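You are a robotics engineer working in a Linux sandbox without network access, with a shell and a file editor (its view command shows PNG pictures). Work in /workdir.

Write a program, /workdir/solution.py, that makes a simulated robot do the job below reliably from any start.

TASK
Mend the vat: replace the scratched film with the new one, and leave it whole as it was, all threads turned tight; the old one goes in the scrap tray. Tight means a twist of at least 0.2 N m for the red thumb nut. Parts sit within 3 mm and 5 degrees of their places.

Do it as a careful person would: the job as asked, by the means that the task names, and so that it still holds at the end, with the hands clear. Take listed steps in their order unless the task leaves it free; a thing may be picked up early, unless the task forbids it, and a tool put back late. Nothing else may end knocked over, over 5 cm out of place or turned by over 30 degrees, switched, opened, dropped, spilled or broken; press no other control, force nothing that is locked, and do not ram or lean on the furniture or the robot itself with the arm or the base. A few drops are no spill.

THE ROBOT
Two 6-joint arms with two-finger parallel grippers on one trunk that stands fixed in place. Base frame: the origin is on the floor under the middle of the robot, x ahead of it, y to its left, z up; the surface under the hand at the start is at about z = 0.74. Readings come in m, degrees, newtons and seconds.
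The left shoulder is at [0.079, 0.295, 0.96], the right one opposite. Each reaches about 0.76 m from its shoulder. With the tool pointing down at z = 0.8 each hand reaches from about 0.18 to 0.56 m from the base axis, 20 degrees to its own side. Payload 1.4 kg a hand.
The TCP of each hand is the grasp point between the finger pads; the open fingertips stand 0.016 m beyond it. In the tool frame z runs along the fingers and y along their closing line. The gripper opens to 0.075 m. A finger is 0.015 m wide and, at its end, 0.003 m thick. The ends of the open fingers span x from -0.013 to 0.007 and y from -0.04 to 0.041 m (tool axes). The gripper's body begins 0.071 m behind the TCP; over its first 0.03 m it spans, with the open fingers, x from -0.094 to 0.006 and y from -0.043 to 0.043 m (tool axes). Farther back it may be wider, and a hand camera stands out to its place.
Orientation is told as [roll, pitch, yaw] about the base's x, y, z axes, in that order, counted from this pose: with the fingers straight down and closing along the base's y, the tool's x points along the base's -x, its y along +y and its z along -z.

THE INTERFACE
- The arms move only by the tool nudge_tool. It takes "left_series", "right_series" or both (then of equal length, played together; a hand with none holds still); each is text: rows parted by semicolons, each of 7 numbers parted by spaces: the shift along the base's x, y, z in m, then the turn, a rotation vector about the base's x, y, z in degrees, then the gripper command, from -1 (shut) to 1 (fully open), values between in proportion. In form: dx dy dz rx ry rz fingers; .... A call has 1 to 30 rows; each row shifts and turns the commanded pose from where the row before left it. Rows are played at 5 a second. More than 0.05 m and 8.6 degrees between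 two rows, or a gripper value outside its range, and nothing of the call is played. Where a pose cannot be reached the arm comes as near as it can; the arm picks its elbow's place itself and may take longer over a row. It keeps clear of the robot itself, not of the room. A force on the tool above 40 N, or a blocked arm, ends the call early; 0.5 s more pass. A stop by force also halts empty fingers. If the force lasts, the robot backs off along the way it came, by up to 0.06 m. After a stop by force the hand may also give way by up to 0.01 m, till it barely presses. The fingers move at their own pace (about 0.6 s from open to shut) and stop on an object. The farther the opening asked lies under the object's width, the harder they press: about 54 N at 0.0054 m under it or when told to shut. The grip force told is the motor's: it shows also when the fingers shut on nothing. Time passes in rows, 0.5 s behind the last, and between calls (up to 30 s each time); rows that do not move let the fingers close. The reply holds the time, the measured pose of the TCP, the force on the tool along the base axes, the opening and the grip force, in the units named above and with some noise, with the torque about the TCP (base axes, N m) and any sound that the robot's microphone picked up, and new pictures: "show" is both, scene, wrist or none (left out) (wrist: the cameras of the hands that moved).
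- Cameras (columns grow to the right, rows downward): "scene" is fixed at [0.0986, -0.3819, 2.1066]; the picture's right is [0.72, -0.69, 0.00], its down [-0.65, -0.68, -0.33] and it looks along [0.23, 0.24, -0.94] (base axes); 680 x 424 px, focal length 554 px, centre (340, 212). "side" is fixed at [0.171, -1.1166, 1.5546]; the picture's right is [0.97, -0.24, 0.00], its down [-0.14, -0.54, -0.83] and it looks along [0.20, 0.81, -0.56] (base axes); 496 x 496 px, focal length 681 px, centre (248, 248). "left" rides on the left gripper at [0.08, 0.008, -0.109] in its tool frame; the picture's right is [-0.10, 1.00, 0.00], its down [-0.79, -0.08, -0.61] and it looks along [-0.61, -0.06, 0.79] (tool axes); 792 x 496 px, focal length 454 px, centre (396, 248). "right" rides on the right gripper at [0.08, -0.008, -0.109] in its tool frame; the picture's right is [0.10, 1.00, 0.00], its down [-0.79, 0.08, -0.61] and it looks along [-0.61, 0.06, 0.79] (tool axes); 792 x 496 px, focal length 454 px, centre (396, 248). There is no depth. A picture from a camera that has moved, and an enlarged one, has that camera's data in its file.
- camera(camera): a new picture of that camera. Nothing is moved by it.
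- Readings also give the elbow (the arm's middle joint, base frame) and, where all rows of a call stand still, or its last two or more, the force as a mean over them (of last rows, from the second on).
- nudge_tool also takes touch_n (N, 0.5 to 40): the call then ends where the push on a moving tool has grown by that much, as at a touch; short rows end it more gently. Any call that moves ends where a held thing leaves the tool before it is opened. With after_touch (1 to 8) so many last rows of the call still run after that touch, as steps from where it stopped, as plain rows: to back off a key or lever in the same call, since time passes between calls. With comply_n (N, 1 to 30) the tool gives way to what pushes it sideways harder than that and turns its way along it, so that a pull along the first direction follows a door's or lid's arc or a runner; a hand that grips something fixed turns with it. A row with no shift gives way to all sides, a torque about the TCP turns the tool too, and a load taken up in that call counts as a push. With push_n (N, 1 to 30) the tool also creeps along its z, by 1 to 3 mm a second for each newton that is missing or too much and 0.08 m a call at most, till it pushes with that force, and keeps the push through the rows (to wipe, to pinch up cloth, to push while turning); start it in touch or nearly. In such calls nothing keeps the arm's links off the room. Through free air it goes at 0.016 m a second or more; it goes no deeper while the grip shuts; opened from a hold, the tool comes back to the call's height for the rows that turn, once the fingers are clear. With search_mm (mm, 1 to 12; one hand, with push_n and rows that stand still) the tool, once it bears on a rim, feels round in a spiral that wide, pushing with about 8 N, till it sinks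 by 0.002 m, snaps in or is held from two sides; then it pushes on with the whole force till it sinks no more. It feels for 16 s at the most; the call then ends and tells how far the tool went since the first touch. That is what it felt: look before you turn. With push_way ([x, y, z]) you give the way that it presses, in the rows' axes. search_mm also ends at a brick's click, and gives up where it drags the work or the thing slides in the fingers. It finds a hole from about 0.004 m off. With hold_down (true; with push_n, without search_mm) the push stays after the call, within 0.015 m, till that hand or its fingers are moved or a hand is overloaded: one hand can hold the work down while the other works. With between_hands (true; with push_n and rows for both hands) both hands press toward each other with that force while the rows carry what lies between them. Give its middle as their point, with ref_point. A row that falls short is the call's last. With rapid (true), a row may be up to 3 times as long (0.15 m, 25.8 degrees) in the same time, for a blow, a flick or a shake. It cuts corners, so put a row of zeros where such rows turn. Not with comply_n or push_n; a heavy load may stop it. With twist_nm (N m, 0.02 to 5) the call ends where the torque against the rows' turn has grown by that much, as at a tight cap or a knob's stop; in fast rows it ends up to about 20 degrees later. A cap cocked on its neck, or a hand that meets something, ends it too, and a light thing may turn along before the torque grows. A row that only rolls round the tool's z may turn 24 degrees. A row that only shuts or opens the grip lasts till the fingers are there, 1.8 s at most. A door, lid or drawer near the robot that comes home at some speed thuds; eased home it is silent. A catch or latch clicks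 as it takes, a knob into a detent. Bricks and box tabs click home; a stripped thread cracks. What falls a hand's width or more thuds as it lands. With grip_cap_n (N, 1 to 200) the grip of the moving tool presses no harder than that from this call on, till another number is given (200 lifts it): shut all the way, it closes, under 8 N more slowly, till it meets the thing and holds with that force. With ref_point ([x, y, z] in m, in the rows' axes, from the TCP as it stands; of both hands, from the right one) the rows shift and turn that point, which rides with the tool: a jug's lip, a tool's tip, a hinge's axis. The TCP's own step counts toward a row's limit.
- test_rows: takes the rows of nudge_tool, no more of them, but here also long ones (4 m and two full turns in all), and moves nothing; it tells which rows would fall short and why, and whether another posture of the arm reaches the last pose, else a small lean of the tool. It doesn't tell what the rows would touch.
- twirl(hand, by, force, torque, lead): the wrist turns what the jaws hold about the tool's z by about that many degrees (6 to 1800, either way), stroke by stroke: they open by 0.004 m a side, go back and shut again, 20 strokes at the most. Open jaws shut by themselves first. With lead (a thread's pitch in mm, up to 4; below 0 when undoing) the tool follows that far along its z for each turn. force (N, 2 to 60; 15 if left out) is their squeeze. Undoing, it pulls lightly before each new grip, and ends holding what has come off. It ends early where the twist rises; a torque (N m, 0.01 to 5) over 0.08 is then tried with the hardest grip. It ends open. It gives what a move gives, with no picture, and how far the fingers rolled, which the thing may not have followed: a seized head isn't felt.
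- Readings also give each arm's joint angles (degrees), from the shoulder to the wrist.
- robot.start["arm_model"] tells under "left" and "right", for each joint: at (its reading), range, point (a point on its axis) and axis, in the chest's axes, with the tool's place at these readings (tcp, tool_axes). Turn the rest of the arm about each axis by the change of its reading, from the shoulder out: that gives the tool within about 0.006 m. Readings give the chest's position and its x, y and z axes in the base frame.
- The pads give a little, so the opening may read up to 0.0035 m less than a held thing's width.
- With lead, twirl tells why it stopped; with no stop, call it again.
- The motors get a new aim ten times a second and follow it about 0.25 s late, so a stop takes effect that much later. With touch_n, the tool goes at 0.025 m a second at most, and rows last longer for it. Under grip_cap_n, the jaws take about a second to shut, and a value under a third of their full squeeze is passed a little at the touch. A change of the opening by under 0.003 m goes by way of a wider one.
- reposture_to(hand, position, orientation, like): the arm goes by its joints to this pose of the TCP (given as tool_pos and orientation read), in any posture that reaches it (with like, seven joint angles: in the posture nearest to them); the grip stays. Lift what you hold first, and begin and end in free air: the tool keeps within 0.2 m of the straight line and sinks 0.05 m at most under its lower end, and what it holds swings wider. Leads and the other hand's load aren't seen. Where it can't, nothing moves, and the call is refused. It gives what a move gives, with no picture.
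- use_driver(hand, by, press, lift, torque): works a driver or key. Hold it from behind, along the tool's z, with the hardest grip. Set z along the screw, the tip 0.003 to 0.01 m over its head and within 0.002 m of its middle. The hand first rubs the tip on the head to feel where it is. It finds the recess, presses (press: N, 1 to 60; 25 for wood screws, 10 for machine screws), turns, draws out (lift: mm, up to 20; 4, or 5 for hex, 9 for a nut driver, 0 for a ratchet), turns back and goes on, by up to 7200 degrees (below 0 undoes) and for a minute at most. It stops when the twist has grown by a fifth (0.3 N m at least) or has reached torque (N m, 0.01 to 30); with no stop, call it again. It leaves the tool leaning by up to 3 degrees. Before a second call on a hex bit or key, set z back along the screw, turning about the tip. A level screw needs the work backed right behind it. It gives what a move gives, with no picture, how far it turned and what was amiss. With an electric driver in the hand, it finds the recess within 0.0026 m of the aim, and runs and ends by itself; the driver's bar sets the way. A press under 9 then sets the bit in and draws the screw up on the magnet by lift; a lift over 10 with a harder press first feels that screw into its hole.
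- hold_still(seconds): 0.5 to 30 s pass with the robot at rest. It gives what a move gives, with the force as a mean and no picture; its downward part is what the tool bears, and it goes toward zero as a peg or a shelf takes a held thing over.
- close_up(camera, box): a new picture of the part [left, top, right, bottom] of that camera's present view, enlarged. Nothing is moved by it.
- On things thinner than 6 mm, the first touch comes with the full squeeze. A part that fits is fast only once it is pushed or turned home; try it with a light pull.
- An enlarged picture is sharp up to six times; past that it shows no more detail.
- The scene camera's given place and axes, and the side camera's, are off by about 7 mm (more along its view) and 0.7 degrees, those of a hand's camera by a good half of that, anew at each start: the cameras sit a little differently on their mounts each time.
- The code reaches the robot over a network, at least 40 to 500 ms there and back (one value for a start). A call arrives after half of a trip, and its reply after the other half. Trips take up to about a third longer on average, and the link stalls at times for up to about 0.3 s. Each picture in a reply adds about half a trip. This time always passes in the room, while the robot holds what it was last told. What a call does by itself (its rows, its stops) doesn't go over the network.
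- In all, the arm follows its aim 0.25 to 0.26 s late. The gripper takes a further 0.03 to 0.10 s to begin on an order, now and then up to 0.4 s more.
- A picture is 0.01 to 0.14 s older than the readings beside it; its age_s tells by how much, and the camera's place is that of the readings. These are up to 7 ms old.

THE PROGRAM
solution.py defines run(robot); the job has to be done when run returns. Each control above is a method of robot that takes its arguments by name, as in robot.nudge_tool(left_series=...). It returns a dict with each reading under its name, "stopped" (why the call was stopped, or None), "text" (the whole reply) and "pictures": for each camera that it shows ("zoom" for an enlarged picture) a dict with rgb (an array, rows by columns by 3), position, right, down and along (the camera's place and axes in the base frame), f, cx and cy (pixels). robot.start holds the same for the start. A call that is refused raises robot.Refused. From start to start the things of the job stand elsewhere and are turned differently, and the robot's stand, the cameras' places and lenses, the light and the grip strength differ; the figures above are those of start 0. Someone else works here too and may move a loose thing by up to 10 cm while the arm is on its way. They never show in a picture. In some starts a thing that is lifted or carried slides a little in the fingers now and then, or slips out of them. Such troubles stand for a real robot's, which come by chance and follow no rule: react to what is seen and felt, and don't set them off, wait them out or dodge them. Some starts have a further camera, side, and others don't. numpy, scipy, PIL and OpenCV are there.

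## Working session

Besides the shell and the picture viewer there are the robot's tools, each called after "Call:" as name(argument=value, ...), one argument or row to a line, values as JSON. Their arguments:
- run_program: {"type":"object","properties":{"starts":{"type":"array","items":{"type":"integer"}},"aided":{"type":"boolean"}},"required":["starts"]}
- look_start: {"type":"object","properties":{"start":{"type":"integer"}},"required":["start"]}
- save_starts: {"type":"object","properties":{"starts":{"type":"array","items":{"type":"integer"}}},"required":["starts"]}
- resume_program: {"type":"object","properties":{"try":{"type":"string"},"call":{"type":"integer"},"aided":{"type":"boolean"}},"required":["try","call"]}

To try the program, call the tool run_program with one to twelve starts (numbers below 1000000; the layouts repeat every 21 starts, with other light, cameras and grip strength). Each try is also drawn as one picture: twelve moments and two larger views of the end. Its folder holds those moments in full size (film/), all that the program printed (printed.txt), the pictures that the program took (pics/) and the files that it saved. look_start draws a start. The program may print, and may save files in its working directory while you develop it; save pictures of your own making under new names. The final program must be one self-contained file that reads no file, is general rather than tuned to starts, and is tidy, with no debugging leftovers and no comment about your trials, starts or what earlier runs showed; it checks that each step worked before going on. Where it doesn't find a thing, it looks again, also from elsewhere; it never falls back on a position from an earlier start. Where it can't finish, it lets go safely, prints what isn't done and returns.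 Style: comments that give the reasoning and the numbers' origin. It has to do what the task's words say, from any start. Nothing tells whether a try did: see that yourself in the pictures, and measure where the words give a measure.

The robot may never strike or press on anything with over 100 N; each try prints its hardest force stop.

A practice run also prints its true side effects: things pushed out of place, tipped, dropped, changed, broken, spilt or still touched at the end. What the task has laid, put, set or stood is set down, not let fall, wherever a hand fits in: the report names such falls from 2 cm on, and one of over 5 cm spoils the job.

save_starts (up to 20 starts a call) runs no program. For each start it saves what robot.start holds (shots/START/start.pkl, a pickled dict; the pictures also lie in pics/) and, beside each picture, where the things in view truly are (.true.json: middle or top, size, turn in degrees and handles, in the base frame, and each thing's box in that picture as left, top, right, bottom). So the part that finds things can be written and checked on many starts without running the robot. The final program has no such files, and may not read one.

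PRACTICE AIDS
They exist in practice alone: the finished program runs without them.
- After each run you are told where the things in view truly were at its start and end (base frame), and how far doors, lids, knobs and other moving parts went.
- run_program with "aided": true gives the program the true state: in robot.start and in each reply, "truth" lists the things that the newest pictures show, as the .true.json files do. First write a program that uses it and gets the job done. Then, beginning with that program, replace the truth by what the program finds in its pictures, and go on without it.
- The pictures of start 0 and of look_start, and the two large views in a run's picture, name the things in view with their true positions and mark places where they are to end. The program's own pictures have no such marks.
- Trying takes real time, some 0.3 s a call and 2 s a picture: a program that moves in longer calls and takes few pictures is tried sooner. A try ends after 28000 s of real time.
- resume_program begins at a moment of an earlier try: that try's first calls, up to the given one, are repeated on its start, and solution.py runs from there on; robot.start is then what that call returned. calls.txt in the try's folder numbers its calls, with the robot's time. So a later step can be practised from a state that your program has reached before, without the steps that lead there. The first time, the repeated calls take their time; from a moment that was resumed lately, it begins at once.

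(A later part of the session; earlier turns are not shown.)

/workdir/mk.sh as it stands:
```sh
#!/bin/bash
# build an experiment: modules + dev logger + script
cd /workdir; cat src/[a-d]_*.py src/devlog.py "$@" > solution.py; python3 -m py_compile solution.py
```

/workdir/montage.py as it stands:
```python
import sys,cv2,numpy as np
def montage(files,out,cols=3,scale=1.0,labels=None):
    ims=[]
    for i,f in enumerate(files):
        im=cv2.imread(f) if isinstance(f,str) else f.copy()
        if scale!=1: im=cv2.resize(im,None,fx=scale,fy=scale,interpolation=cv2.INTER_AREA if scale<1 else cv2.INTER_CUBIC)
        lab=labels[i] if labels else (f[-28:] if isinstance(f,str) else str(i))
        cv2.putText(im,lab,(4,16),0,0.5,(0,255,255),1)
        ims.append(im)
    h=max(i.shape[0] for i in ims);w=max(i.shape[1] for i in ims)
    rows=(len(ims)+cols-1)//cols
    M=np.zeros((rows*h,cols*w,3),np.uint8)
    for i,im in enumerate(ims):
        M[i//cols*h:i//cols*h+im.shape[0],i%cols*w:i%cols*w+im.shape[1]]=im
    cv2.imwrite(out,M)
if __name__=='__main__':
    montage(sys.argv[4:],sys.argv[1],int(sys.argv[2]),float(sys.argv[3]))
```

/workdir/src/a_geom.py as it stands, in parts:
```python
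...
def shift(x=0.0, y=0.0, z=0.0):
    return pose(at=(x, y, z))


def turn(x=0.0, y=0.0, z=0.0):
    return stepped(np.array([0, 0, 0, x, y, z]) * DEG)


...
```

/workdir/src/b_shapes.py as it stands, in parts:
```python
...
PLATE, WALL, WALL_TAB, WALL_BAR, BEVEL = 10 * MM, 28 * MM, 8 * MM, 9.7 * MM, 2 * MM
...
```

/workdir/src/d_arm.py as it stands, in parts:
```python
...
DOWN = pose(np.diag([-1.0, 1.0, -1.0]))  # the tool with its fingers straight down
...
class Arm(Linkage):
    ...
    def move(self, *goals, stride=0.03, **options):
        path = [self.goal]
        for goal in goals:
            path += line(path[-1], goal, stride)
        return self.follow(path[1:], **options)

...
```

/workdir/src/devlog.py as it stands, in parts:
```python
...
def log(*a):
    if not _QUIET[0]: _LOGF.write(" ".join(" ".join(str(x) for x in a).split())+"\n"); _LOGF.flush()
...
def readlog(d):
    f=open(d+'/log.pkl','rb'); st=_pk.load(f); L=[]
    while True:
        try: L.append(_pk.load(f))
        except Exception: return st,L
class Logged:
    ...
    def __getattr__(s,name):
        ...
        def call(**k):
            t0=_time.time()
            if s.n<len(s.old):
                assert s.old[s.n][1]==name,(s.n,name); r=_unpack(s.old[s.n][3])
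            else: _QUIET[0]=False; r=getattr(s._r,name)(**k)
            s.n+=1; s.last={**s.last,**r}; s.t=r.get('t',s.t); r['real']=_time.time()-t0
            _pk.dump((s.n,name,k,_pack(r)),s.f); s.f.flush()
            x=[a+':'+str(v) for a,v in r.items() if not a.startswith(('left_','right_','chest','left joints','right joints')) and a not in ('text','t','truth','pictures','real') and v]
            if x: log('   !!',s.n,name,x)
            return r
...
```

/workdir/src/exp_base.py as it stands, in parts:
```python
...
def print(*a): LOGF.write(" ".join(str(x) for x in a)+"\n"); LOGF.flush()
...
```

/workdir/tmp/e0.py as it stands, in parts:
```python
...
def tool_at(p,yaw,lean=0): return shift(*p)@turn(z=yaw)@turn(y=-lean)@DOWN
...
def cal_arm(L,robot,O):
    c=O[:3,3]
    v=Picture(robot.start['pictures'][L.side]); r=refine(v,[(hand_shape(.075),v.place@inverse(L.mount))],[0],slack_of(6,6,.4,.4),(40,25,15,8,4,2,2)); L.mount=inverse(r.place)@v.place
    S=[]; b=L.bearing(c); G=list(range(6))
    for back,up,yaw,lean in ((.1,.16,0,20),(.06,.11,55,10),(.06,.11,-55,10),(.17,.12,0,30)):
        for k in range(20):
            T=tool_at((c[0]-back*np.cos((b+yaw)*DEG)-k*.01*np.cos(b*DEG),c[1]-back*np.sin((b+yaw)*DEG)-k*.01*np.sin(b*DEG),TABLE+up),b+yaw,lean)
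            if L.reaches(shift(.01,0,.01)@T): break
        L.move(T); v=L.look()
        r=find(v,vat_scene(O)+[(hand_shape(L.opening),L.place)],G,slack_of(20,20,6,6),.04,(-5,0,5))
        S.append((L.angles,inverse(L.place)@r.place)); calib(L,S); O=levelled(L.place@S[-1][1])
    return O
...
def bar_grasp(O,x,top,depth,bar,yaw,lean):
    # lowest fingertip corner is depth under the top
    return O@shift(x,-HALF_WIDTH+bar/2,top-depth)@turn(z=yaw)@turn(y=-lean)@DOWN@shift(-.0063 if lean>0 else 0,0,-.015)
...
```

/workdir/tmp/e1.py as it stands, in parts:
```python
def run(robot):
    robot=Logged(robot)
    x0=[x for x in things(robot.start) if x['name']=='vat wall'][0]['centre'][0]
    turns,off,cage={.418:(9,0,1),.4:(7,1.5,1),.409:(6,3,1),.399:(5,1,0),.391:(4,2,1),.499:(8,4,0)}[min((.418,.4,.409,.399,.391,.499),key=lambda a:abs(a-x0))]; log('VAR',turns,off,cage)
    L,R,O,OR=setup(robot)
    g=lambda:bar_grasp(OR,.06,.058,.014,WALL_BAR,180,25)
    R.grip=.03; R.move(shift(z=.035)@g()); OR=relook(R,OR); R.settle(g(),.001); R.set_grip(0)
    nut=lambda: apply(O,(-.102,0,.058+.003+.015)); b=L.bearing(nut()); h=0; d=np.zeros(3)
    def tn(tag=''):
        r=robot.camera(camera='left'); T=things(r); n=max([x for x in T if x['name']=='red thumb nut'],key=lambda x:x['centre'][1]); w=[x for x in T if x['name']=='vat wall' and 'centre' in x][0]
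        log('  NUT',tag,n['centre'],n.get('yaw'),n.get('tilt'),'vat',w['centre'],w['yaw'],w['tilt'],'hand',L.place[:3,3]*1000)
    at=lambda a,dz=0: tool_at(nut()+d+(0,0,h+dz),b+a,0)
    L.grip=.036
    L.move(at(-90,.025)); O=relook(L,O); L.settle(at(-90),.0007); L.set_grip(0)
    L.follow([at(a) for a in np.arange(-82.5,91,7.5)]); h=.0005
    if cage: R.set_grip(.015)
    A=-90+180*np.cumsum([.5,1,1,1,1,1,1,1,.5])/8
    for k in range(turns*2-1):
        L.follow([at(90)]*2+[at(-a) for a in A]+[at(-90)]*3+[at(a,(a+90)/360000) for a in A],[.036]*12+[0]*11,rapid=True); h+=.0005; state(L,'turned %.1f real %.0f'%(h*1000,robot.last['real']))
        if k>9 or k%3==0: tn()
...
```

Call:
run_program(
  starts=[9,12,14,15,19,2],
  aided=true,
)

```text
start 9: the program crashed; ended at 73 s after 41 calls; force stops 0; side effects: vat nut is still touched; picture: runs/015_start9/film.png
truly, at the start (base frame, m): vat bottom frame middle [0.418, 0.117, 0.774], turned -110.0 degrees; new film middle [0.337, 0.336, 0.745], turned -79.0 degrees; sealing ring middle [0.418, 0.117, 0.765], turned -110.0 degrees; vat wall middle [0.418, 0.117, 0.784], turned -110.0 degrees; red thumb nut middle [0.454, 0.212, 0.805], turned -110.0 degrees; red thumb nut middle [0.382, 0.021, 0.805], turned -110.0 degrees; scratched film middle [0.418, 0.117, 0.755], turned -110.0 degrees; scrap tray top [0.391, -0.204, 0.744], turned -107.0 degrees; scrap tray middle [0.391, -0.204, 0.752], turned -107.0 degrees; vat leaflet middle [0.676, 0.118, 0.873], turned -90.0 degrees
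truly, at the end (base frame, m): vat bottom frame middle [0.419, 0.117, 0.774], turned -111.0 degrees; new film middle [0.337, 0.336, 0.745], turned -79.0 degrees; sealing ring middle [0.418, 0.117, 0.765], turned -111.0 degrees; vat wall middle [0.418, 0.117, 0.784], turned -111.0 degrees; red thumb nut middle [0.454, 0.213, 0.806], turned -112.0 degrees; red thumb nut middle [0.383, 0.022, 0.805], turned -111.0 degrees; scratched film middle [0.418, 0.117, 0.755], turned -111.0 degrees; scrap tray top [0.391, -0.204, 0.744], turned -107.0 degrees; vat leaflet middle [0.676, 0.118, 0.873], turned -90.0 degrees; scrap tray middle [0.391, -0.204, 0.752], turned -107.0 degrees; timbered storey middle [0.44, 0.63, 0.763], turned -98.0 degrees; square keep middle [0.53, 0.63, 0.777], turned -84.0 degrees; keep roof middle [0.35, 0.63, 0.765], turned -86.0 degrees
Traceback (most recent call last):
  File "solution.py", line 759, in run
    L.follow([at(90)]*2+[at(-a) for a in A]+[at(-90)]*3+[at(a,(a+90)/360000) for a in A],[.036]*12+[0]*11,rapid=True); h+=.0005; state(L,'turned %.1f real %.0f'%(h*1000,robot.last['real']))
                                                                                                                                                                         ~~~~~~~~~~^^^^^^^^
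KeyError: 'real'

start 12: the program crashed; ended at 77 s after 52 calls; force stops 0; side effects: vat wall is still touched; picture: runs/015_start12/film.png
truly, at the start (base frame, m): vat bottom frame middle [0.4, 0.135, 0.774], turned -129.0 degrees; new film middle [0.358, 0.355, 0.745], turned -94.0 degrees; sealing ring middle [0.4, 0.135, 0.765], turned -129.0 degrees; vat wall middle [0.4, 0.135, 0.784], turned -129.0 degrees; red thumb nut middle [0.464, 0.215, 0.805], turned -129.0 degrees; red thumb nut middle [0.336, 0.056, 0.805], turned -129.0 degrees; scratched film middle [0.4, 0.135, 0.755], turned -129.0 degrees; scrap tray top [0.366, -0.203, 0.744], turned -63.0 degrees; scrap tray middle [0.366, -0.203, 0.752], turned -63.0 degrees; vat leaflet middle [0.725, 0.153, 0.873], turned -93.0 degrees
truly, at the end (base frame, m): vat bottom frame middle [0.396, 0.127, 0.774], turned -126.0 degrees; new film middle [0.358, 0.355, 0.745], turned -94.0 degrees; sealing ring middle [0.396, 0.127, 0.765], turned -126.0 degrees; vat wall middle [0.396, 0.127, 0.784], turned -126.0 degrees; red thumb nut middle [0.456, 0.209, 0.805], turned -126.0 degrees; red thumb nut middle [0.335, 0.044, 0.805], turned -126.0 degrees; scratched film middle [0.396, 0.127, 0.755], turned -126.0 degrees; scrap tray top [0.366, -0.203, 0.744], turned -63.0 degrees; scrap tray middle [0.366, -0.203, 0.752], turned -63.0 degrees; vat leaflet middle [0.725, 0.153, 0.873], turned -93.0 degrees
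Traceback (most recent call last):
  File "solution.py", line 759, in run
    L.follow([at(90)]*2+[at(-a) for a in A]+[at(-90)]*3+[at(a,(a+90)/360000) for a in A],[.036]*12+[0]*11,rapid=True); h+=.0005; state(L,'turned %.1f real %.0f'%(h*1000,robot.last['real']))
                                                                                                                                                                         ~~~~~~~~~~^^^^^^^^
KeyError: 'real'

start 14: the program crashed; ended at 73 s after 52 calls; force stops 0; side effects: vat wall is still touched; picture: runs/015_start14/film.png
truly, at the start (base frame, m): vat bottom frame middle [0.409, 0.141, 0.774], turned -92.0 degrees; new film middle [0.281, 0.365, 0.745], turned -75.0 degrees; sealing ring middle [0.409, 0.141, 0.765], turned -92.0 degrees; vat wall middle [0.409, 0.141, 0.784], turned -92.0 degrees; red thumb nut middle [0.412, 0.243, 0.805], turned -92.0 degrees; red thumb nut middle [0.406, 0.039, 0.805], turned -92.0 degrees; scratched film middle [0.409, 0.141, 0.755], turned -92.0 degrees; scrap tray top [0.372, -0.195, 0.744], turned -69.0 degrees; scrap tray middle [0.372, -0.195, 0.752], turned -69.0 degrees; vat leaflet middle [0.659, 0.166, 0.873], turned -80.0 degrees
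truly, at the end (base frame, m): vat bottom frame middle [0.431, 0.113, 0.774], turned -101.0 degrees; new film middle [0.281, 0.365, 0.745], turned -75.0 degrees; sealing ring middle [0.431, 0.113, 0.765], turned -101.0 degrees; vat wall middle [0.431, 0.113, 0.784], turned -101.0 degrees; red thumb nut middle [0.45, 0.213, 0.805], turned -101.0 degrees; red thumb nut middle [0.411, 0.013, 0.805], turned -101.0 degrees; scratched film middle [0.431, 0.113, 0.755], turned -101.0 degrees; scrap tray top [0.372, -0.195, 0.744], turned -69.0 degrees; scrap tray middle [0.372, -0.195, 0.752], turned -69.0 degrees; vat leaflet middle [0.659, 0.166, 0.873], turned -80.0 degrees
Traceback (most recent call last):
  File "solution.py", line 759, in run
    L.follow([at(90)]*2+[at(-a) for a in A]+[at(-90)]*3+[at(a,(a+90)/360000) for a in A],[.036]*12+[0]*11,rapid=True); h+=.0005; state(L,'turned %.1f real %.0f'%(h*1000,robot.last['real']))
                                                                                                                                                                         ~~~~~~~~~~^^^^^^^^
KeyError: 'real'

start 15: the program crashed; ended at 95 s after 44 calls; force stops 0; side effects: vat wall is still touched; vat nut is still touched; picture: runs/015_start15/film.png
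truly, at the start (base frame, m): vat bottom frame middle [0.399, 0.091, 0.774], turned -101.0 degrees; new film middle [0.251, 0.304, 0.745], turned -98.0 degrees; sealing ring middle [0.399, 0.091, 0.765], turned -101.0 degrees; vat wall middle [0.399, 0.091, 0.784], turned -101.0 degrees; red thumb nut middle [0.418, 0.191, 0.805], turned -101.0 degrees; red thumb nut middle [0.38, -0.009, 0.805], turned -101.0 degrees; scratched film middle [0.399, 0.091, 0.755], turned -101.0 degrees; scrap tray top [0.399, -0.24, 0.744], turned -98.0 degrees; scrap tray middle [0.399, -0.24, 0.752], turned -98.0 degrees; vat leaflet middle [0.655, -0.002, 0.873], turned -95.0 degrees
truly, at the end (base frame, m): vat bottom frame middle [0.4, 0.091, 0.774], turned -100.0 degrees; new film middle [0.251, 0.304, 0.745], turned -98.0 degrees; sealing ring middle [0.4, 0.091, 0.765], turned -100.0 degrees; vat wall middle [0.4, 0.091, 0.784], turned -100.0 degrees; red thumb nut middle [0.418, 0.192, 0.806], turned -101.0 degrees; red thumb nut middle [0.381, -0.009, 0.805], turned -100.0 degrees; scratched film middle [0.4, 0.091, 0.755], turned -100.0 degrees; scrap tray top [0.399, -0.24, 0.744], turned -98.0 degrees; scrap tray middle [0.399, -0.24, 0.752], turned -98.0 degrees; vat leaflet middle [0.655, -0.002, 0.873], turned -95.0 degrees
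Traceback (most recent call last):
  File "solution.py", line 759, in run
    L.follow([at(90)]*2+[at(-a) for a in A]+[at(-90)]*3+[at(a,(a+90)/360000) for a in A],[.036]*12+[0]*11,rapid=True); h+=.0005; state(L,'turned %.1f real %.0f'%(h*1000,robot.last['real']))
                                                                                                                                                                         ~~~~~~~~~~^^^^^^^^
KeyError: 'real'

start 19: the program crashed; ended at 90 s after 51 calls; force stops 0; side effects: vat nut is still touched; picture: runs/015_start19/film.png
truly, at the start (base frame, m): vat bottom frame middle [0.392, 0.133, 0.774], turned -115.0 degrees; new film middle [0.312, 0.347, 0.745], turned -84.0 degrees; sealing ring middle [0.392, 0.133, 0.765], turned -115.0 degrees; vat wall middle [0.392, 0.133, 0.784], turned -115.0 degrees; red thumb nut middle [0.434, 0.225, 0.805], turned -115.0 degrees; red thumb nut middle [0.349, 0.04, 0.805], turned -115.0 degrees; scratched film middle [0.392, 0.133, 0.755], turned -115.0 degrees; scrap tray top [0.36, -0.186, 0.744], turned -86.0 degrees; scrap tray middle [0.36, -0.186, 0.752], turned -86.0 degrees; vat leaflet middle [0.667, 0.181, 0.873], turned -95.0 degrees
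truly, at the end (base frame, m): vat bottom frame middle [0.398, 0.131, 0.774], turned -117.0 degrees; new film middle [0.312, 0.347, 0.745], turned -84.0 degrees; sealing ring middle [0.398, 0.131, 0.765], turned -117.0 degrees; vat wall middle [0.398, 0.131, 0.784], turned -117.0 degrees; red thumb nut middle [0.444, 0.222, 0.806], turned 62.0 degrees; red thumb nut middle [0.352, 0.04, 0.805], turned -117.0 degrees; scratched film middle [0.398, 0.131, 0.755], turned -117.0 degrees; scrap tray top [0.36, -0.186, 0.744], turned -86.0 degrees; vat leaflet middle [0.667, 0.181, 0.873], turned -95.0 degrees; scrap tray middle [0.36, -0.186, 0.752], turned -86.0 degrees
Traceback (most recent call last):
  File "solution.py", line 759, in run
    L.follow([at(90)]*2+[at(-a) for a in A]+[at(-90)]*3+[at(a,(a+90)/360000) for a in A],[.036]*12+[0]*11,rapid=True); h+=.0005; state(L,'turned %.1f real %.0f'%(h*1000,robot.last['real']))
                                                                                                                                                                         ~~~~~~~~~~^^^^^^^^
KeyError: 'real'

start 2: the program crashed; ended at 75 s after 40 calls; force stops 0; side effects: vat wall is still touched; vat nut is still touched; picture: runs/015_start2/film.png
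truly, at the start (base frame, m): vat bottom frame middle [0.498, 0.091, 0.774], turned -116.0 degrees; new film middle [0.461, 0.35, 0.745], turned -94.0 degrees; sealing ring middle [0.498, 0.091, 0.765], turned -116.0 degrees; vat wall middle [0.498, 0.091, 0.784], turned -116.0 degrees; red thumb nut middle [0.543, 0.183, 0.805], turned -116.0 degrees; red thumb nut middle [0.454, -0.001, 0.805], turned -116.0 degrees; scratched film middle [0.498, 0.091, 0.755], turned -116.0 degrees; scrap tray top [0.389, -0.201, 0.744], turned -92.0 degrees; scrap tray middle [0.389, -0.201, 0.752], turned -92.0 degrees; yellow flag middle [0.315, 0.678, 0.765], turned -90.0 degrees; keep roof middle [0.4, 0.68, 0.765], turned -86.0 degrees; timbered storey middle [0.49, 0.68, 0.763], turned -98.0 degrees; gate wall middle [0.315, 0.805, 0.766], turned -92.0 degrees; plain wall middle [0.385, 0.805, 0.766], turned -87.0 degrees
truly, at the end (base frame, m): vat bottom frame middle [0.499, 0.091, 0.774], turned -116.0 degrees; new film middle [0.461, 0.35, 0.745], turned -94.0 degrees; sealing ring middle [0.499, 0.091, 0.765], turned -116.0 degrees; vat wall middle [0.499, 0.091, 0.784], turned -116.0 degrees; red thumb nut middle [0.543, 0.183, 0.805], turned -116.0 degrees; red thumb nut middle [0.454, -0.001, 0.805], turned -116.0 degrees; scratched film middle [0.499, 0.091, 0.755], turned -116.0 degrees; scrap tray top [0.389, -0.201, 0.744], turned -92.0 degrees; vat leaflet middle [0.813, 0.164, 0.873], turned -87.0 degrees; scrap tray middle [0.389, -0.201, 0.752], turned -92.0 degrees
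Traceback (most recent call last):
  File "solution.py", line 755, in run
    L.follow([at(a) for a in np.arange(-82.5,91,7.5)]); h=.0005
    ~~~~~~~~^^^^^^^^^^^^^^^^^^^^^^^^^^^^^^^^^^^^^^^^^^
  File "solution.py", line 636, in follow
    raise Trouble(f"the {self.side} arm cannot reach {goal[:3, 3].round(3)}")
<run_path>.Trouble: the left arm cannot reach [0.55 0.17 0.82]
```

```bash
cd /workdir; cat runs/015_start9/out.txt | grep -v calib | cut -c1-150 | head -120
```

```text
VAR 9 0 1
look 0.72 543 [-1.62 1.6 0.2 0.18 0.17 0.11]
settle 0 [-0.64 0.21 -0.29 -0.15 0.02 0.14] [0. 0. 0. 0. 0. 0.]
look 0.81 367 [-0.21 0.16 -0.11 0.04 0.12 0.21]
settle 2 [ 0.38 -0.32 -0.8 0.03 0. 0.06] [-0.1 -0.49 0.3 -0.15 -0.11 -0.12]
```

```bash
cd /workdir && for s in 12 14 19 15; do echo == $s; cat runs/015_start$s/out.txt | grep -v calib | cut -c1-250 | head -12; done; python3 - <<'EOF'
exec(open('dev.py').read())
for s in (9,19):
  st,L=readlog(f'runs/015_start{s}')
  print([(n,name[:1],r.get('t'),round(r['real'],1)) for n,name,k,r in L[22:]])
  print(L[-1][3]['text'][:330])
montage(sorted(glob.glob('runs/015_start14/pics/*.png'))[-3:]+sorted(glob.glob('runs/015_start12/pics/*.png'))[-3:],'tmp/m1.jpg',3,.6)
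EOF
```

```text
== 12
VAR 7 1.5 1
!! 14 nudge_tool ["left hand out of reach, approached as far as the arm can:row 1 (row 1: the arm would meet the robot's body; short by 0.015 m and 3.0 degrees)"]
look 0.86 577 [-0.42 0.61 -0.32 -0.06 0.02 0.08]
settle 1 [-0.07 -0.28 0.61 -0.02 0.06 0.02] [ 0.13 0.2 -0.06 -0.19 0.11 0.12]
!! 33 nudge_tool ['left hand out of reach, approached as far as the arm can:row 3 (row 3: the arm would meet the other arm; short by 0.019 m and 7.0 degrees)']
look 0.81 709 [-0.23 -1.35 0.03 -0.15 0.1 -0.06]
!! 36 nudge_tool ['left hand out of reach, approached as far as the arm can:row 1 (row 1: the arm would meet the other arm; short by 0.003 m and 0.0 degrees)']
settle 11 [-189.5 -4.38 15.48 -25.94 -8.26 63.84] [-0.45 1.12 -1. 0.62 0.62 -0.62]
!! 50 nudge_tool ['left hand out of reach, approached as far as the arm can:row 1 (row 1: the arm would meet the other arm; short by 0.001 m and 6.0 degrees)']
!! 52 nudge_tool ['left hand out of reach, approached as far as the arm can:row 7 (row 7: joint 6 at its end (1 is at the shoulder); short by 0.001 m and 5.0 degrees)']
== 14
VAR 6 3 1
!! 14 nudge_tool ["left hand out of reach, approached as far as the arm can:row 1 (row 1: the arm would meet the robot's body; short by 0.012 m and 2.0 degrees)"]
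look 0.73 581 [-0.57 0.59 -0.08 0.05 0.07 -0.05]
settle 1 [ 0.37 -0.13 0.71 0.11 -0.07 -0.15] [-0.13 0.15 -0.23 0.02 -0.08 -0.12]
!! 33 nudge_tool ['left hand out of reach, approached as far as the arm can:row 9 (row 9: the arm would meet the other arm; short by 0.016 m and 7.0 degrees)']
look 0.1 574 [ 2.71 -4.23 1.5 0.12 -0.28 3.44]
settle 11 [-61.87 -80.13 -10.8 -31.97 -5.94 24.88] [-0.45 1.12 -1. 0.62 0.62 -0.62]
!! 50 nudge_tool ['left hand out of reach, approached as far as the arm can:row 10 (row 10: the arm would meet the other arm; short by 0.0 m and 3.0 degrees)']
!! 52 nudge_tool ['left hand out of reach, approached as far as the arm can:row 7 (row 7: the arm would meet the other arm; short by 0.001 m and 13.0 degrees)']
== 19
VAR 4 2 1
!! 11 nudge_tool ["left hand out of reach, approached as far as the arm can:row 9 (row 9: the arm would meet the robot's body; short by 0.014 m and 5.0 degrees)"]
look 0.77 569 [-0.48 0.44 0.26 -0.03 -0.02 0.03]
settle 0 [ 0.52 -0.54 1.06 0.19 0.06 -0.01] [0. 0. 0. 0. 0. 0.]
look 0.77 443 [ 0.22 0.32 -0.02 -0.16 0.07 -0.03]
settle 11 [ 9.82 -0.66 12.25 1.46 0.78 -3.56] [-0.45 -1.12 1. -0.62 -0.62 0.62]
== 15
VAR 5 1 0
look 0.84 531 [-0.44 0.99 -0.11 0.17 0.09 0.15]
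settle 2 [0.17 0.66 1.21 0.03 0.02 0.18] [ 0.01 -0.35 -0.32 0.24 -0.14 -0.23]
look 0.83 502 [ 0.14 -0.38 -0.52 0.04 0.12 0.07]
settle 4 [-0. -0.42 -0.21 0.12 0.03 -0.02] [ 0.01 -0.14 0.38 -0.27 0.08 -0.27]
[(23, 'c', None, 1.2), (24, 'n', 42.9, 2.5), (25, 'h', 43.9, 0.8), (26, 'c', None, 2.1), (27, 'n', 46.4, 1.8), (28, 'h', 47.5, 0.8), (29, 'c', None, 1.2), (30, 'n', 49.2, 1.3), (31, 'n', 50.8, 4.3), (32, 'n', 54.8, 13.2), (33, 'h', 55.8, 4.1), (34, 'c', None, 1.2), (35, 'n', 57.4, 4.6), (36, 'n', 58.1, 2.3), (37, 'n', 58.9, 2.3), (38, 'n', 60.3, 4.4), (39, 'n', 66.1, 23.0), (40, 'n', 67.6, 3.9), (41, 'n', 73.4, 12.9)]
t: 73.4
left_tool_pos: [0.456, 0.2152, 0.8151]
left_orientation: [2.6, 0.9, 80.1]
left_wrist_force: [0.1, -0.8, 0.1]
left_ft_torque: [0.01, -0.02, 0.03]
left_opening: 0.0255
left_finger_force: 54.1
left_joint angles: [5.6, 39.8, 0.0, 89.4, 53.5, 89.3, 85.6]
left_elbow: [0.248, 0.282, 1.1632]
right_tool_pos: [0.3398, 0.086, 0.807
[(23, 'c', None, 1.3), (24, 'n', 47.0, 2.7), (25, 'h', 48.3, 1.6), (26, 'c', None, 1.4), (27, 'n', 51.1, 2.2), (28, 'h', 52.3, 0.9), (29, 'c', None, 1.8), (30, 'n', 54.5, 1.3), (31, 'n', 56.2, 3.4), (32, 'n', 60.4, 13.0), (33, 'h', 61.6, 4.0), (34, 'c', None, 1.9), (35, 'n', 63.6, 5.4), (36, 'n', 64.6, 2.9), (37, 'n', 65.5, 3.2), (38, 'n', 66.4, 3.5), (39, 'n', 67.4, 3.0), (40, 'n', 68.3, 3.3), (41, 'n', 69.2, 2.5), (42, 'n', 70.2, 2.9), (43, 'n', 71.1, 2.4), (44, 'n', 72.3, 4.0), (45, 'n', 73.2, 2.6), (46, 'n', 74.1, 2.7), (47, 'n', 75.1, 2.7), (48, 'n', 76.6, 6.1), (49, 'n', 82.6, 18.6), (50, 'n', 84.3, 4.5), (51, 'n', 90.3, 16.3)]
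t: 90.3
left_tool_pos: [0.4386, 0.2153, 0.8197]
left_orientation: [1.8, 2.0, 68.8]
left_wrist_force: [-2.8, 0.0, 1.8]
left_ft_torque: [-0.14, -0.32, -0.04]
left_opening: 0.0251
left_finger_force: 54.5
left_joint angles: [5.7, 37.4, 0.0, 92.7, 52.2, 88.5, 74.4]
left_elbow: [0.2389, 0.2819, 1.17]
right_tool_pos: [0.319, 0.1021, 0.
```

View /workdir/tmp/m1.jpg

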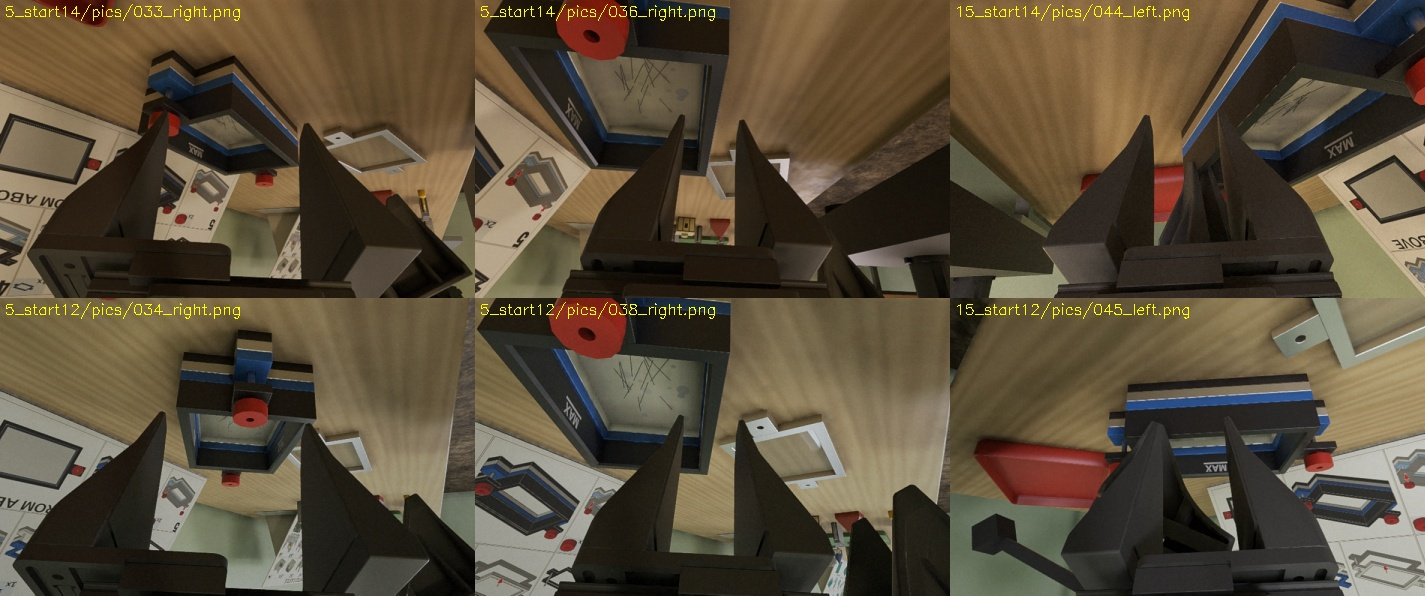

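```bash
cd /workdir
python3 - <<'EOF'
s=open('src/devlog.py').read()
s=s.replace("s.n+=1; s.last={**s.last,**r}; s.t=r.get('t',s.t); r['real']=_time.time()-t0","r['real']=_time.time()-t0; s.n+=1; s.last={**s.last,**r}; s.t=r.get('t',s.t)")
open('src/devlog.py','w').write(s)
s=open('tmp/e1.py').read()
s=s.replace("def run(robot):","def run(robot):\n    import traceback\n    try: run1(robot)\n    except Exception: log(traceback.format_exc())\ndef run1(robot):")
s=s.replace("g=lambda:bar_grasp(OR,.06,.058,.014,WALL_BAR,180,25)","g=lambda:OR@shift(.112,0,.045)@turn(z=180)@turn(y=-35)@DOWN@shift(-.0063,0,-.015)").replace("R.grip=.03; R.move(shift(z=.035)@g())","R.grip=.044; R.move(shift(z=.045)@g())")
s=s.replace("at=lambda a,dz=0: tool_at(nut()+d+(0,0,h+dz),b+a,0)","at=lambda a,dz=0: tool_at(nut()+d+(0,0,h+dz-.0145),b+a,12)@shift(0.001,0,-.015)")
s=s.replace("{.418:(9,0,1),.4:(7,1.5,1),.409:(6,3,1),.399:(5,1,0),.391:(4,2,1),.499:(8,4,0)}","{.418:(9,0,0),.4:(7,1.5,0),.409:(6,1,0),.399:(5,1,0),.391:(7,3,0)}").replace(",.391,.499),key",",.391),key")
open('tmp/e1.py','w').write(s)
s=open('tmp/e0.py').read()
s=s.replace(",(.17,.12,0,30)):","):")
open('tmp/e0.py','w').write(s)
EOF
./mk.sh tmp/e0.py tmp/e1.py
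```

```text
(no output)
```

Call:
run_program(
  starts=[9,12,14,15,19],
  aided=true,
)

```text
start 9: the program ran to its end; ended at 198 s after 92 calls; force stops 0; side effects: vat wall is still touched; picture: runs/016_start9/film.png
truly, at the start (base frame, m): vat bottom frame middle [0.418, 0.117, 0.774], turned -110.0 degrees; new film middle [0.337, 0.336, 0.745], turned -79.0 degrees; sealing ring middle [0.418, 0.117, 0.765], turned -110.0 degrees; vat wall middle [0.418, 0.117, 0.784], turned -110.0 degrees; red thumb nut middle [0.454, 0.212, 0.805], turned -110.0 degrees; red thumb nut middle [0.382, 0.021, 0.805], turned -110.0 degrees; scratched film middle [0.418, 0.117, 0.755], turned -110.0 degrees; scrap tray top [0.391, -0.204, 0.744], turned -107.0 degrees; scrap tray middle [0.391, -0.204, 0.752], turned -107.0 degrees; vat leaflet middle [0.676, 0.118, 0.873], turned -90.0 degrees
truly, at the end (base frame, m): vat bottom frame middle [0.418, 0.118, 0.774], turned -110.0 degrees; new film middle [0.337, 0.336, 0.745], turned -79.0 degrees; sealing ring middle [0.418, 0.118, 0.765], turned -110.0 degrees; vat wall middle [0.418, 0.118, 0.784], turned -110.0 degrees; red thumb nut middle [0.488, 0.205, 0.747], turned 162.0 degrees; red thumb nut middle [0.383, 0.022, 0.805], turned -110.0 degrees; scratched film middle [0.418, 0.118, 0.755], turned -110.0 degrees; scrap tray top [0.391, -0.204, 0.744], turned -107.0 degrees; scrap tray middle [0.391, -0.204, 0.752], turned -107.0 degrees; vat leaflet middle [0.676, 0.118, 0.873], turned -90.0 degrees; timbered storey middle [0.44, 0.63, 0.763], turned -98.0 degrees; square keep middle [0.53, 0.63, 0.777], turned -84.0 degrees; keep roof middle [0.35, 0.63, 0.765], turned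 -86.0 degrees

start 12: the program ran to its end; ended at 319 s after 146 calls; force stops 0; side effects: vat wall is still touched; vat nut is still touched; picture: runs/016_start12/film.png
truly, at the start (base frame, m): vat bottom frame middle [0.4, 0.135, 0.774], turned -129.0 degrees; new film middle [0.358, 0.355, 0.745], turned -94.0 degrees; sealing ring middle [0.4, 0.135, 0.765], turned -129.0 degrees; vat wall middle [0.4, 0.135, 0.784], turned -129.0 degrees; red thumb nut middle [0.464, 0.215, 0.805], turned -129.0 degrees; red thumb nut middle [0.336, 0.056, 0.805], turned -129.0 degrees; scratched film middle [0.4, 0.135, 0.755], turned -129.0 degrees; scrap tray top [0.366, -0.203, 0.744], turned -63.0 degrees; scrap tray middle [0.366, -0.203, 0.752], turned -63.0 degrees; vat leaflet middle [0.725, 0.153, 0.873], turned -93.0 degrees
truly, at the end (base frame, m): vat bottom frame middle [0.4, 0.136, 0.774], turned -129.0 degrees; new film middle [0.358, 0.355, 0.745], turned -94.0 degrees; sealing ring middle [0.401, 0.136, 0.765], turned -129.0 degrees; vat wall middle [0.401, 0.136, 0.784], turned -129.0 degrees; red thumb nut middle [0.465, 0.215, 0.805], turned -147.0 degrees; red thumb nut middle [0.336, 0.057, 0.805], turned -129.0 degrees; scratched film middle [0.401, 0.136, 0.755], turned -129.0 degrees; scrap tray top [0.366, -0.203, 0.744], turned -63.0 degrees; scrap tray middle [0.366, -0.203, 0.752], turned -63.0 degrees; vat leaflet middle [0.725, 0.153, 0.873], turned -93.0 degrees

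start 14: the program ran to its end; ended at 285 s after 142 calls; force stops 0; side effects: vat wall is still touched; vat nut is still touched; picture: runs/016_start14/film.png
truly, at the start (base frame, m): vat bottom frame middle [0.409, 0.141, 0.774], turned -92.0 degrees; new film middle [0.281, 0.365, 0.745], turned -75.0 degrees; sealing ring middle [0.409, 0.141, 0.765], turned -92.0 degrees; vat wall middle [0.409, 0.141, 0.784], turned -92.0 degrees; red thumb nut middle [0.412, 0.243, 0.805], turned -92.0 degrees; red thumb nut middle [0.406, 0.039, 0.805], turned -92.0 degrees; scratched film middle [0.409, 0.141, 0.755], turned -92.0 degrees; scrap tray top [0.372, -0.195, 0.744], turned -69.0 degrees; scrap tray middle [0.372, -0.195, 0.752], turned -69.0 degrees; vat leaflet middle [0.659, 0.166, 0.873], turned -80.0 degrees
truly, at the end (base frame, m): vat bottom frame middle [0.411, 0.141, 0.774], turned -93.0 degrees; new film middle [0.281, 0.365, 0.745], turned -75.0 degrees; sealing ring middle [0.411, 0.141, 0.765], turned -93.0 degrees; vat wall middle [0.411, 0.141, 0.784], turned -93.0 degrees; red thumb nut middle [0.416, 0.242, 0.805], turned -93.0 degrees; red thumb nut middle [0.406, 0.039, 0.805], turned -93.0 degrees; scratched film middle [0.411, 0.141, 0.755], turned -93.0 degrees; scrap tray top [0.372, -0.195, 0.744], turned -69.0 degrees; scrap tray middle [0.372, -0.195, 0.752], turned -69.0 degrees; vat leaflet middle [0.659, 0.166, 0.873], turned -80.0 degrees; timbered storey middle [0.39, 0.68, 0.763], turned -98.0 degrees; square keep middle [0.48, 0.68, 0.777], turned -84.0 degrees

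start 15: the program ran to its end; ended at 295 s after 127 calls; force stops 0; side effects: vat wall is still touched; vat nut is still touched; picture: runs/016_start15/film.png
truly, at the start (base frame, m): vat bottom frame middle [0.399, 0.091, 0.774], turned -101.0 degrees; new film middle [0.251, 0.304, 0.745], turned -98.0 degrees; sealing ring middle [0.399, 0.091, 0.765], turned -101.0 degrees; vat wall middle [0.399, 0.091, 0.784], turned -101.0 degrees; red thumb nut middle [0.418, 0.191, 0.805], turned -101.0 degrees; red thumb nut middle [0.38, -0.009, 0.805], turned -101.0 degrees; scratched film middle [0.399, 0.091, 0.755], turned -101.0 degrees; scrap tray top [0.399, -0.24, 0.744], turned -98.0 degrees; scrap tray middle [0.399, -0.24, 0.752], turned -98.0 degrees; vat leaflet middle [0.655, -0.002, 0.873], turned -95.0 degrees
truly, at the end (base frame, m): vat bottom frame middle [0.401, 0.091, 0.774], turned -101.0 degrees; new film middle [0.251, 0.304, 0.745], turned -98.0 degrees; sealing ring middle [0.401, 0.091, 0.765], turned -101.0 degrees; vat wall middle [0.401, 0.091, 0.784], turned -101.0 degrees; red thumb nut middle [0.42, 0.191, 0.805], turned -101.0 degrees; red thumb nut middle [0.381, -0.009, 0.805], turned -101.0 degrees; scratched film middle [0.401, 0.091, 0.755], turned -101.0 degrees; scrap tray top [0.399, -0.24, 0.744], turned -98.0 degrees; scrap tray middle [0.399, -0.24, 0.752], turned -98.0 degrees; vat leaflet middle [0.655, -0.002, 0.873], turned -95.0 degrees

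start 19: the program ran to its end; ended at 177 s after 70 calls; force stops 0; side effects: vat base is still touched; vat wall is still touched; vat nut is still touched; picture: runs/016_start19/film.png
truly, at the start (base frame, m): vat bottom frame middle [0.392, 0.133, 0.774], turned -115.0 degrees; new film middle [0.312, 0.347, 0.745], turned -84.0 degrees; sealing ring middle [0.392, 0.133, 0.765], turned -115.0 degrees; vat wall middle [0.392, 0.133, 0.784], turned -115.0 degrees; red thumb nut middle [0.434, 0.225, 0.805], turned -115.0 degrees; red thumb nut middle [0.349, 0.04, 0.805], turned -115.0 degrees; scratched film middle [0.392, 0.133, 0.755], turned -115.0 degrees; scrap tray top [0.36, -0.186, 0.744], turned -86.0 degrees; scrap tray middle [0.36, -0.186, 0.752], turned -86.0 degrees; vat leaflet middle [0.667, 0.181, 0.873], turned -95.0 degrees
truly, at the end (base frame, m): vat bottom frame middle [0.392, 0.133, 0.774], turned -114.0 degrees; new film middle [0.312, 0.347, 0.745], turned -84.0 degrees; sealing ring middle [0.392, 0.133, 0.765], turned -114.0 degrees; vat wall middle [0.392, 0.133, 0.784], turned -114.0 degrees; red thumb nut middle [0.437, 0.213, 0.812], turned 85.0 degrees; red thumb nut middle [0.35, 0.04, 0.805], turned -114.0 degrees; scratched film middle [0.392, 0.133, 0.755], turned -114.0 degrees; scrap tray top [0.36, -0.186, 0.744], turned -86.0 degrees; scrap tray middle [0.36, -0.186, 0.752], turned -86.0 degrees; vat leaflet middle [0.667, 0.181, 0.873], turned -95.0 degrees
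```

```bash
cd /workdir; cat runs/016_start9/out.txt | grep -v calib | cut -c1-150 | head -120
```

```text
VAR 9 0 0
look 0.7 668 [ 0.42 -1.28 -0.3 -0.07 -0.1 -0.43]
settle 3 [ 0.56 0.75 1.49 0.13 -0.04 0.03] [-0.11 -0.39 0.07 -0.19 -0.06 -0.07]
look 0.81 490 [ 0.09 -0.27 -0.07 0.1 0.04 0.09]
settle 7 [-0.69 0.27 -1.12 -0.08 0.31 -0.11] [ 0. -0.44 -0.06 0.07 -0.03 0.03]
42 72.6 turned 1.0 real 21 miss [-0.41 -0.34 -0.57 0.13 0.07 -0.42] F [ 0.4 -1. -1. ] [-0.02 0.02 -0.05] o 0.0256 54.5
NUT [0.454, 0.212, 0.806] -112.0 0 vat [0.418, 0.117, 0.784] -110.0 0 hand [465.15 204.56 816.46]
44 78.7 turned 1.5 real 21 miss [ 0.09 0.17 -1.05 0.11 -0.03 -0.24] F [ 0.4 0. -0.2] [ 0.06 0.26 -0.04] o 0.0255 54.4
45 84.6 turned 2.0 real 21 miss [ 0.19 0.35 -0.27 0.11 0.06 0.08] F [-1.2 0. -0.5] [-0.08 -0.27 0.01] o 0.0255 54.3
46 90.6 turned 2.5 real 22 miss [-0.32 0.67 -0.65 0.01 -0.01 -0.05] F [-0.4 0.7 -0.7] [ 0. 0. -0.06] o 0.0254 54.0
NUT [0.453, 0.213, 0.808] 66.0 0 vat [0.418, 0.117, 0.784] -110.0 0 hand [465.24 205.57 817.88]
48 96.7 turned 3.0 real 20 miss [-0.12 0.69 0.55 -0.17 0.02 -0.35] F [-1.1 0.3 -0.4] [ 0. -0.13 -0.02] o 0.0253 54.3
49 102.5 turned 3.5 real 21 miss [-0.22 -0.21 -1.15 -0.39 -0.04 -0.18] F [-1.7 0.7 -0.9] [0.04 0.02 0. ] o 0.0252 53.9
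50 108.5 turned 4.0 real 20 miss [-0.23 0.68 0.28 -0.21 -0.17 -0.29] F [ 2.2 -0.7 0. ] [ 0.07 0.08 -0.04] o 0.0252 54.2
NUT [0.453, 0.213, 0.809] -117.0 0 vat [0.418, 0.117, 0.784] -110.0 0 hand [465.33 205.58 820.31]
52 114.6 turned 4.5 real 19 miss [-0.22 -0.24 0.25 -0.4 -0.04 0.02] F [ 0.2 -0.3 0. ] [-0.02 -0.3 -0.06] o 0.0252 54.1
53 120.6 turned 5.0 real 18 miss [-0.13 -0.12 0.46 -0.61 -0.1 -0.11] F [ 1.2 -1.3 0.7] [-0.01 0.02 0.01] o 0.0252 54.6
54 126.6 turned 5.5 real 17 miss [-0.03 0.48 -0.72 -0.31 -0.15 -0.1 ] F [ 0.1 -0.3 -1. ] [ 0.01 0.03 -0.07] o 0.0252 53.9
NUT [0.454, 0.213, 0.811] 61.0 0 vat [0.418, 0.117, 0.784] -110.0 0 hand [465.53 205.37 820.81]
56 132.7 turned 6.0 real 18 miss [ 0.07 -0.22 0.56 -0.6 -0.1 -0.21] F [ 2.4 0.4 -0.1] [ 0. -0.05 0.01] o 0.0252 53.4
NUT [0.454, 0.213, 0.811] -120.0 0 vat [0.418, 0.117, 0.784] -110.0 0 hand [465.63 204.67 822.59]
58 138.8 turned 6.5 real 16 miss [-0.73 -0.3 0.83 -1.08 0.08 0.08] F [-0.3 -1. 0.6] [-0.06 -0.01 -0.01] o 0.0253 54.1
NUT [0.454, 0.214, 0.812] 60.0 2 vat [0.418, 0.117, 0.784] -110.0 0 hand [464.82 204.6 823.36]
60 144.7 turned 7.0 real 17 miss [-1.72 0.09 0.11 -0.85 0.24 0.03] F [ 0.4 -0.7 -0.3] [-0.02 -0.03 -0.04] o 0.0252 54.0
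NUT [0.453, 0.214, 0.812] -119.0 2 vat [0.418, 0.118, 0.784] -110.0 0 hand [463.84 204.99 823.13]
62 150.6 turned 7.5 real 16 miss [-1.33 -0.74 0.02 -0.88 0.14 0.21] F [ 0.3 -0.6 0. ] [-0.05 -0.03 0. ] o 0.0253 54.4
NUT [0.453, 0.214, 0.812] 60.0 2 vat [0.418, 0.118, 0.784] -110.0 0 hand [464.23 204.16 823.55]
64 156.7 turned 8.0 real 17 miss [-1.33 -0.21 0.53 -1.08 0.08 0.08] F [ 0.5 0.3 -0.4] [-0.03 -0.01 -0.02] o 0.0253 54.2
NUT [0.453, 0.214, 0.812] -121.0 2 vat [0.418, 0.118, 0.784] -110.0 0 hand [464.22 204.69 824.56]
66 162.8 turned 8.5 real 18 miss [-1.33 -0.3 0.89 -1.35 0.32 0.31] F [ 0.4 -0.8 0.3] [-0.04 0.04 -0.01] o 0.0255 54.1
NUT [0.453, 0.214, 0.813] 58.0 2 vat [0.418, 0.118, 0.784] -110.0 0 hand [464.23 204.59 825.42]
68 168.7 turned 9.0 real 17 miss [-1.54 -0.7 0.2 -1.46 0.24 0.28] F [-1.4 0.3 -0.3] [-0.05 -0.02 0.01] o 0.0254 53.5
NUT [0.453, 0.214, 0.812] -121.0 2 vat [0.418, 0.118, 0.784] -110.0 0 hand [464.02 204.19 825.23]
70 170.8 pull miss [ 0.16 3.38 0.42 -0.52 -0.23 0.28] F [ 0.3 -0.3 -0.5] [-0.05 0.02 0. ] o 0.0254 53.6
NUT pulled [0.455, 0.219, 0.82] -121.0 1 vat [0.418, 0.118, 0.784] -110.0 0 hand [465.72 208.26 833.46]
settle 11 [ 0.78 2.65 1.29 -0.01 -0.12 0.24] [ 0.45 1.12 0.24 -0.62 0.61 0.56]
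85 183.4 down miss [ 0.76 3.47 6.88 -0.19 -0.58 0.33] F [ 0.1 -1.2 2.9] [0.04 0.02 0.02] o 0.0254 53.7
NUT down [0.455, 0.219, 0.815] -121.0 1 vat [0.418, 0.118, 0.784] -110.0 0 hand [466.31 208.38 827.92]
87 189.3 started miss [ 6.85 2.35 3.73 -0.53 -1.28 0.56] F [ 3.9 -2.7 1.6] [-0.04 0.03 0.01] o 0.0254 53.7
NUT [0.46, 0.207, 0.811] 59.0 2 vat [0.418, 0.118, 0.784] -110.0 0 hand [474.18 215.24 824.77]
NUT released [0.462, 0.205, 0.808] 66.0 48 vat [0.418, 0.118, 0.784] -110.0 0 hand [469.13 216.93 824.54]
```

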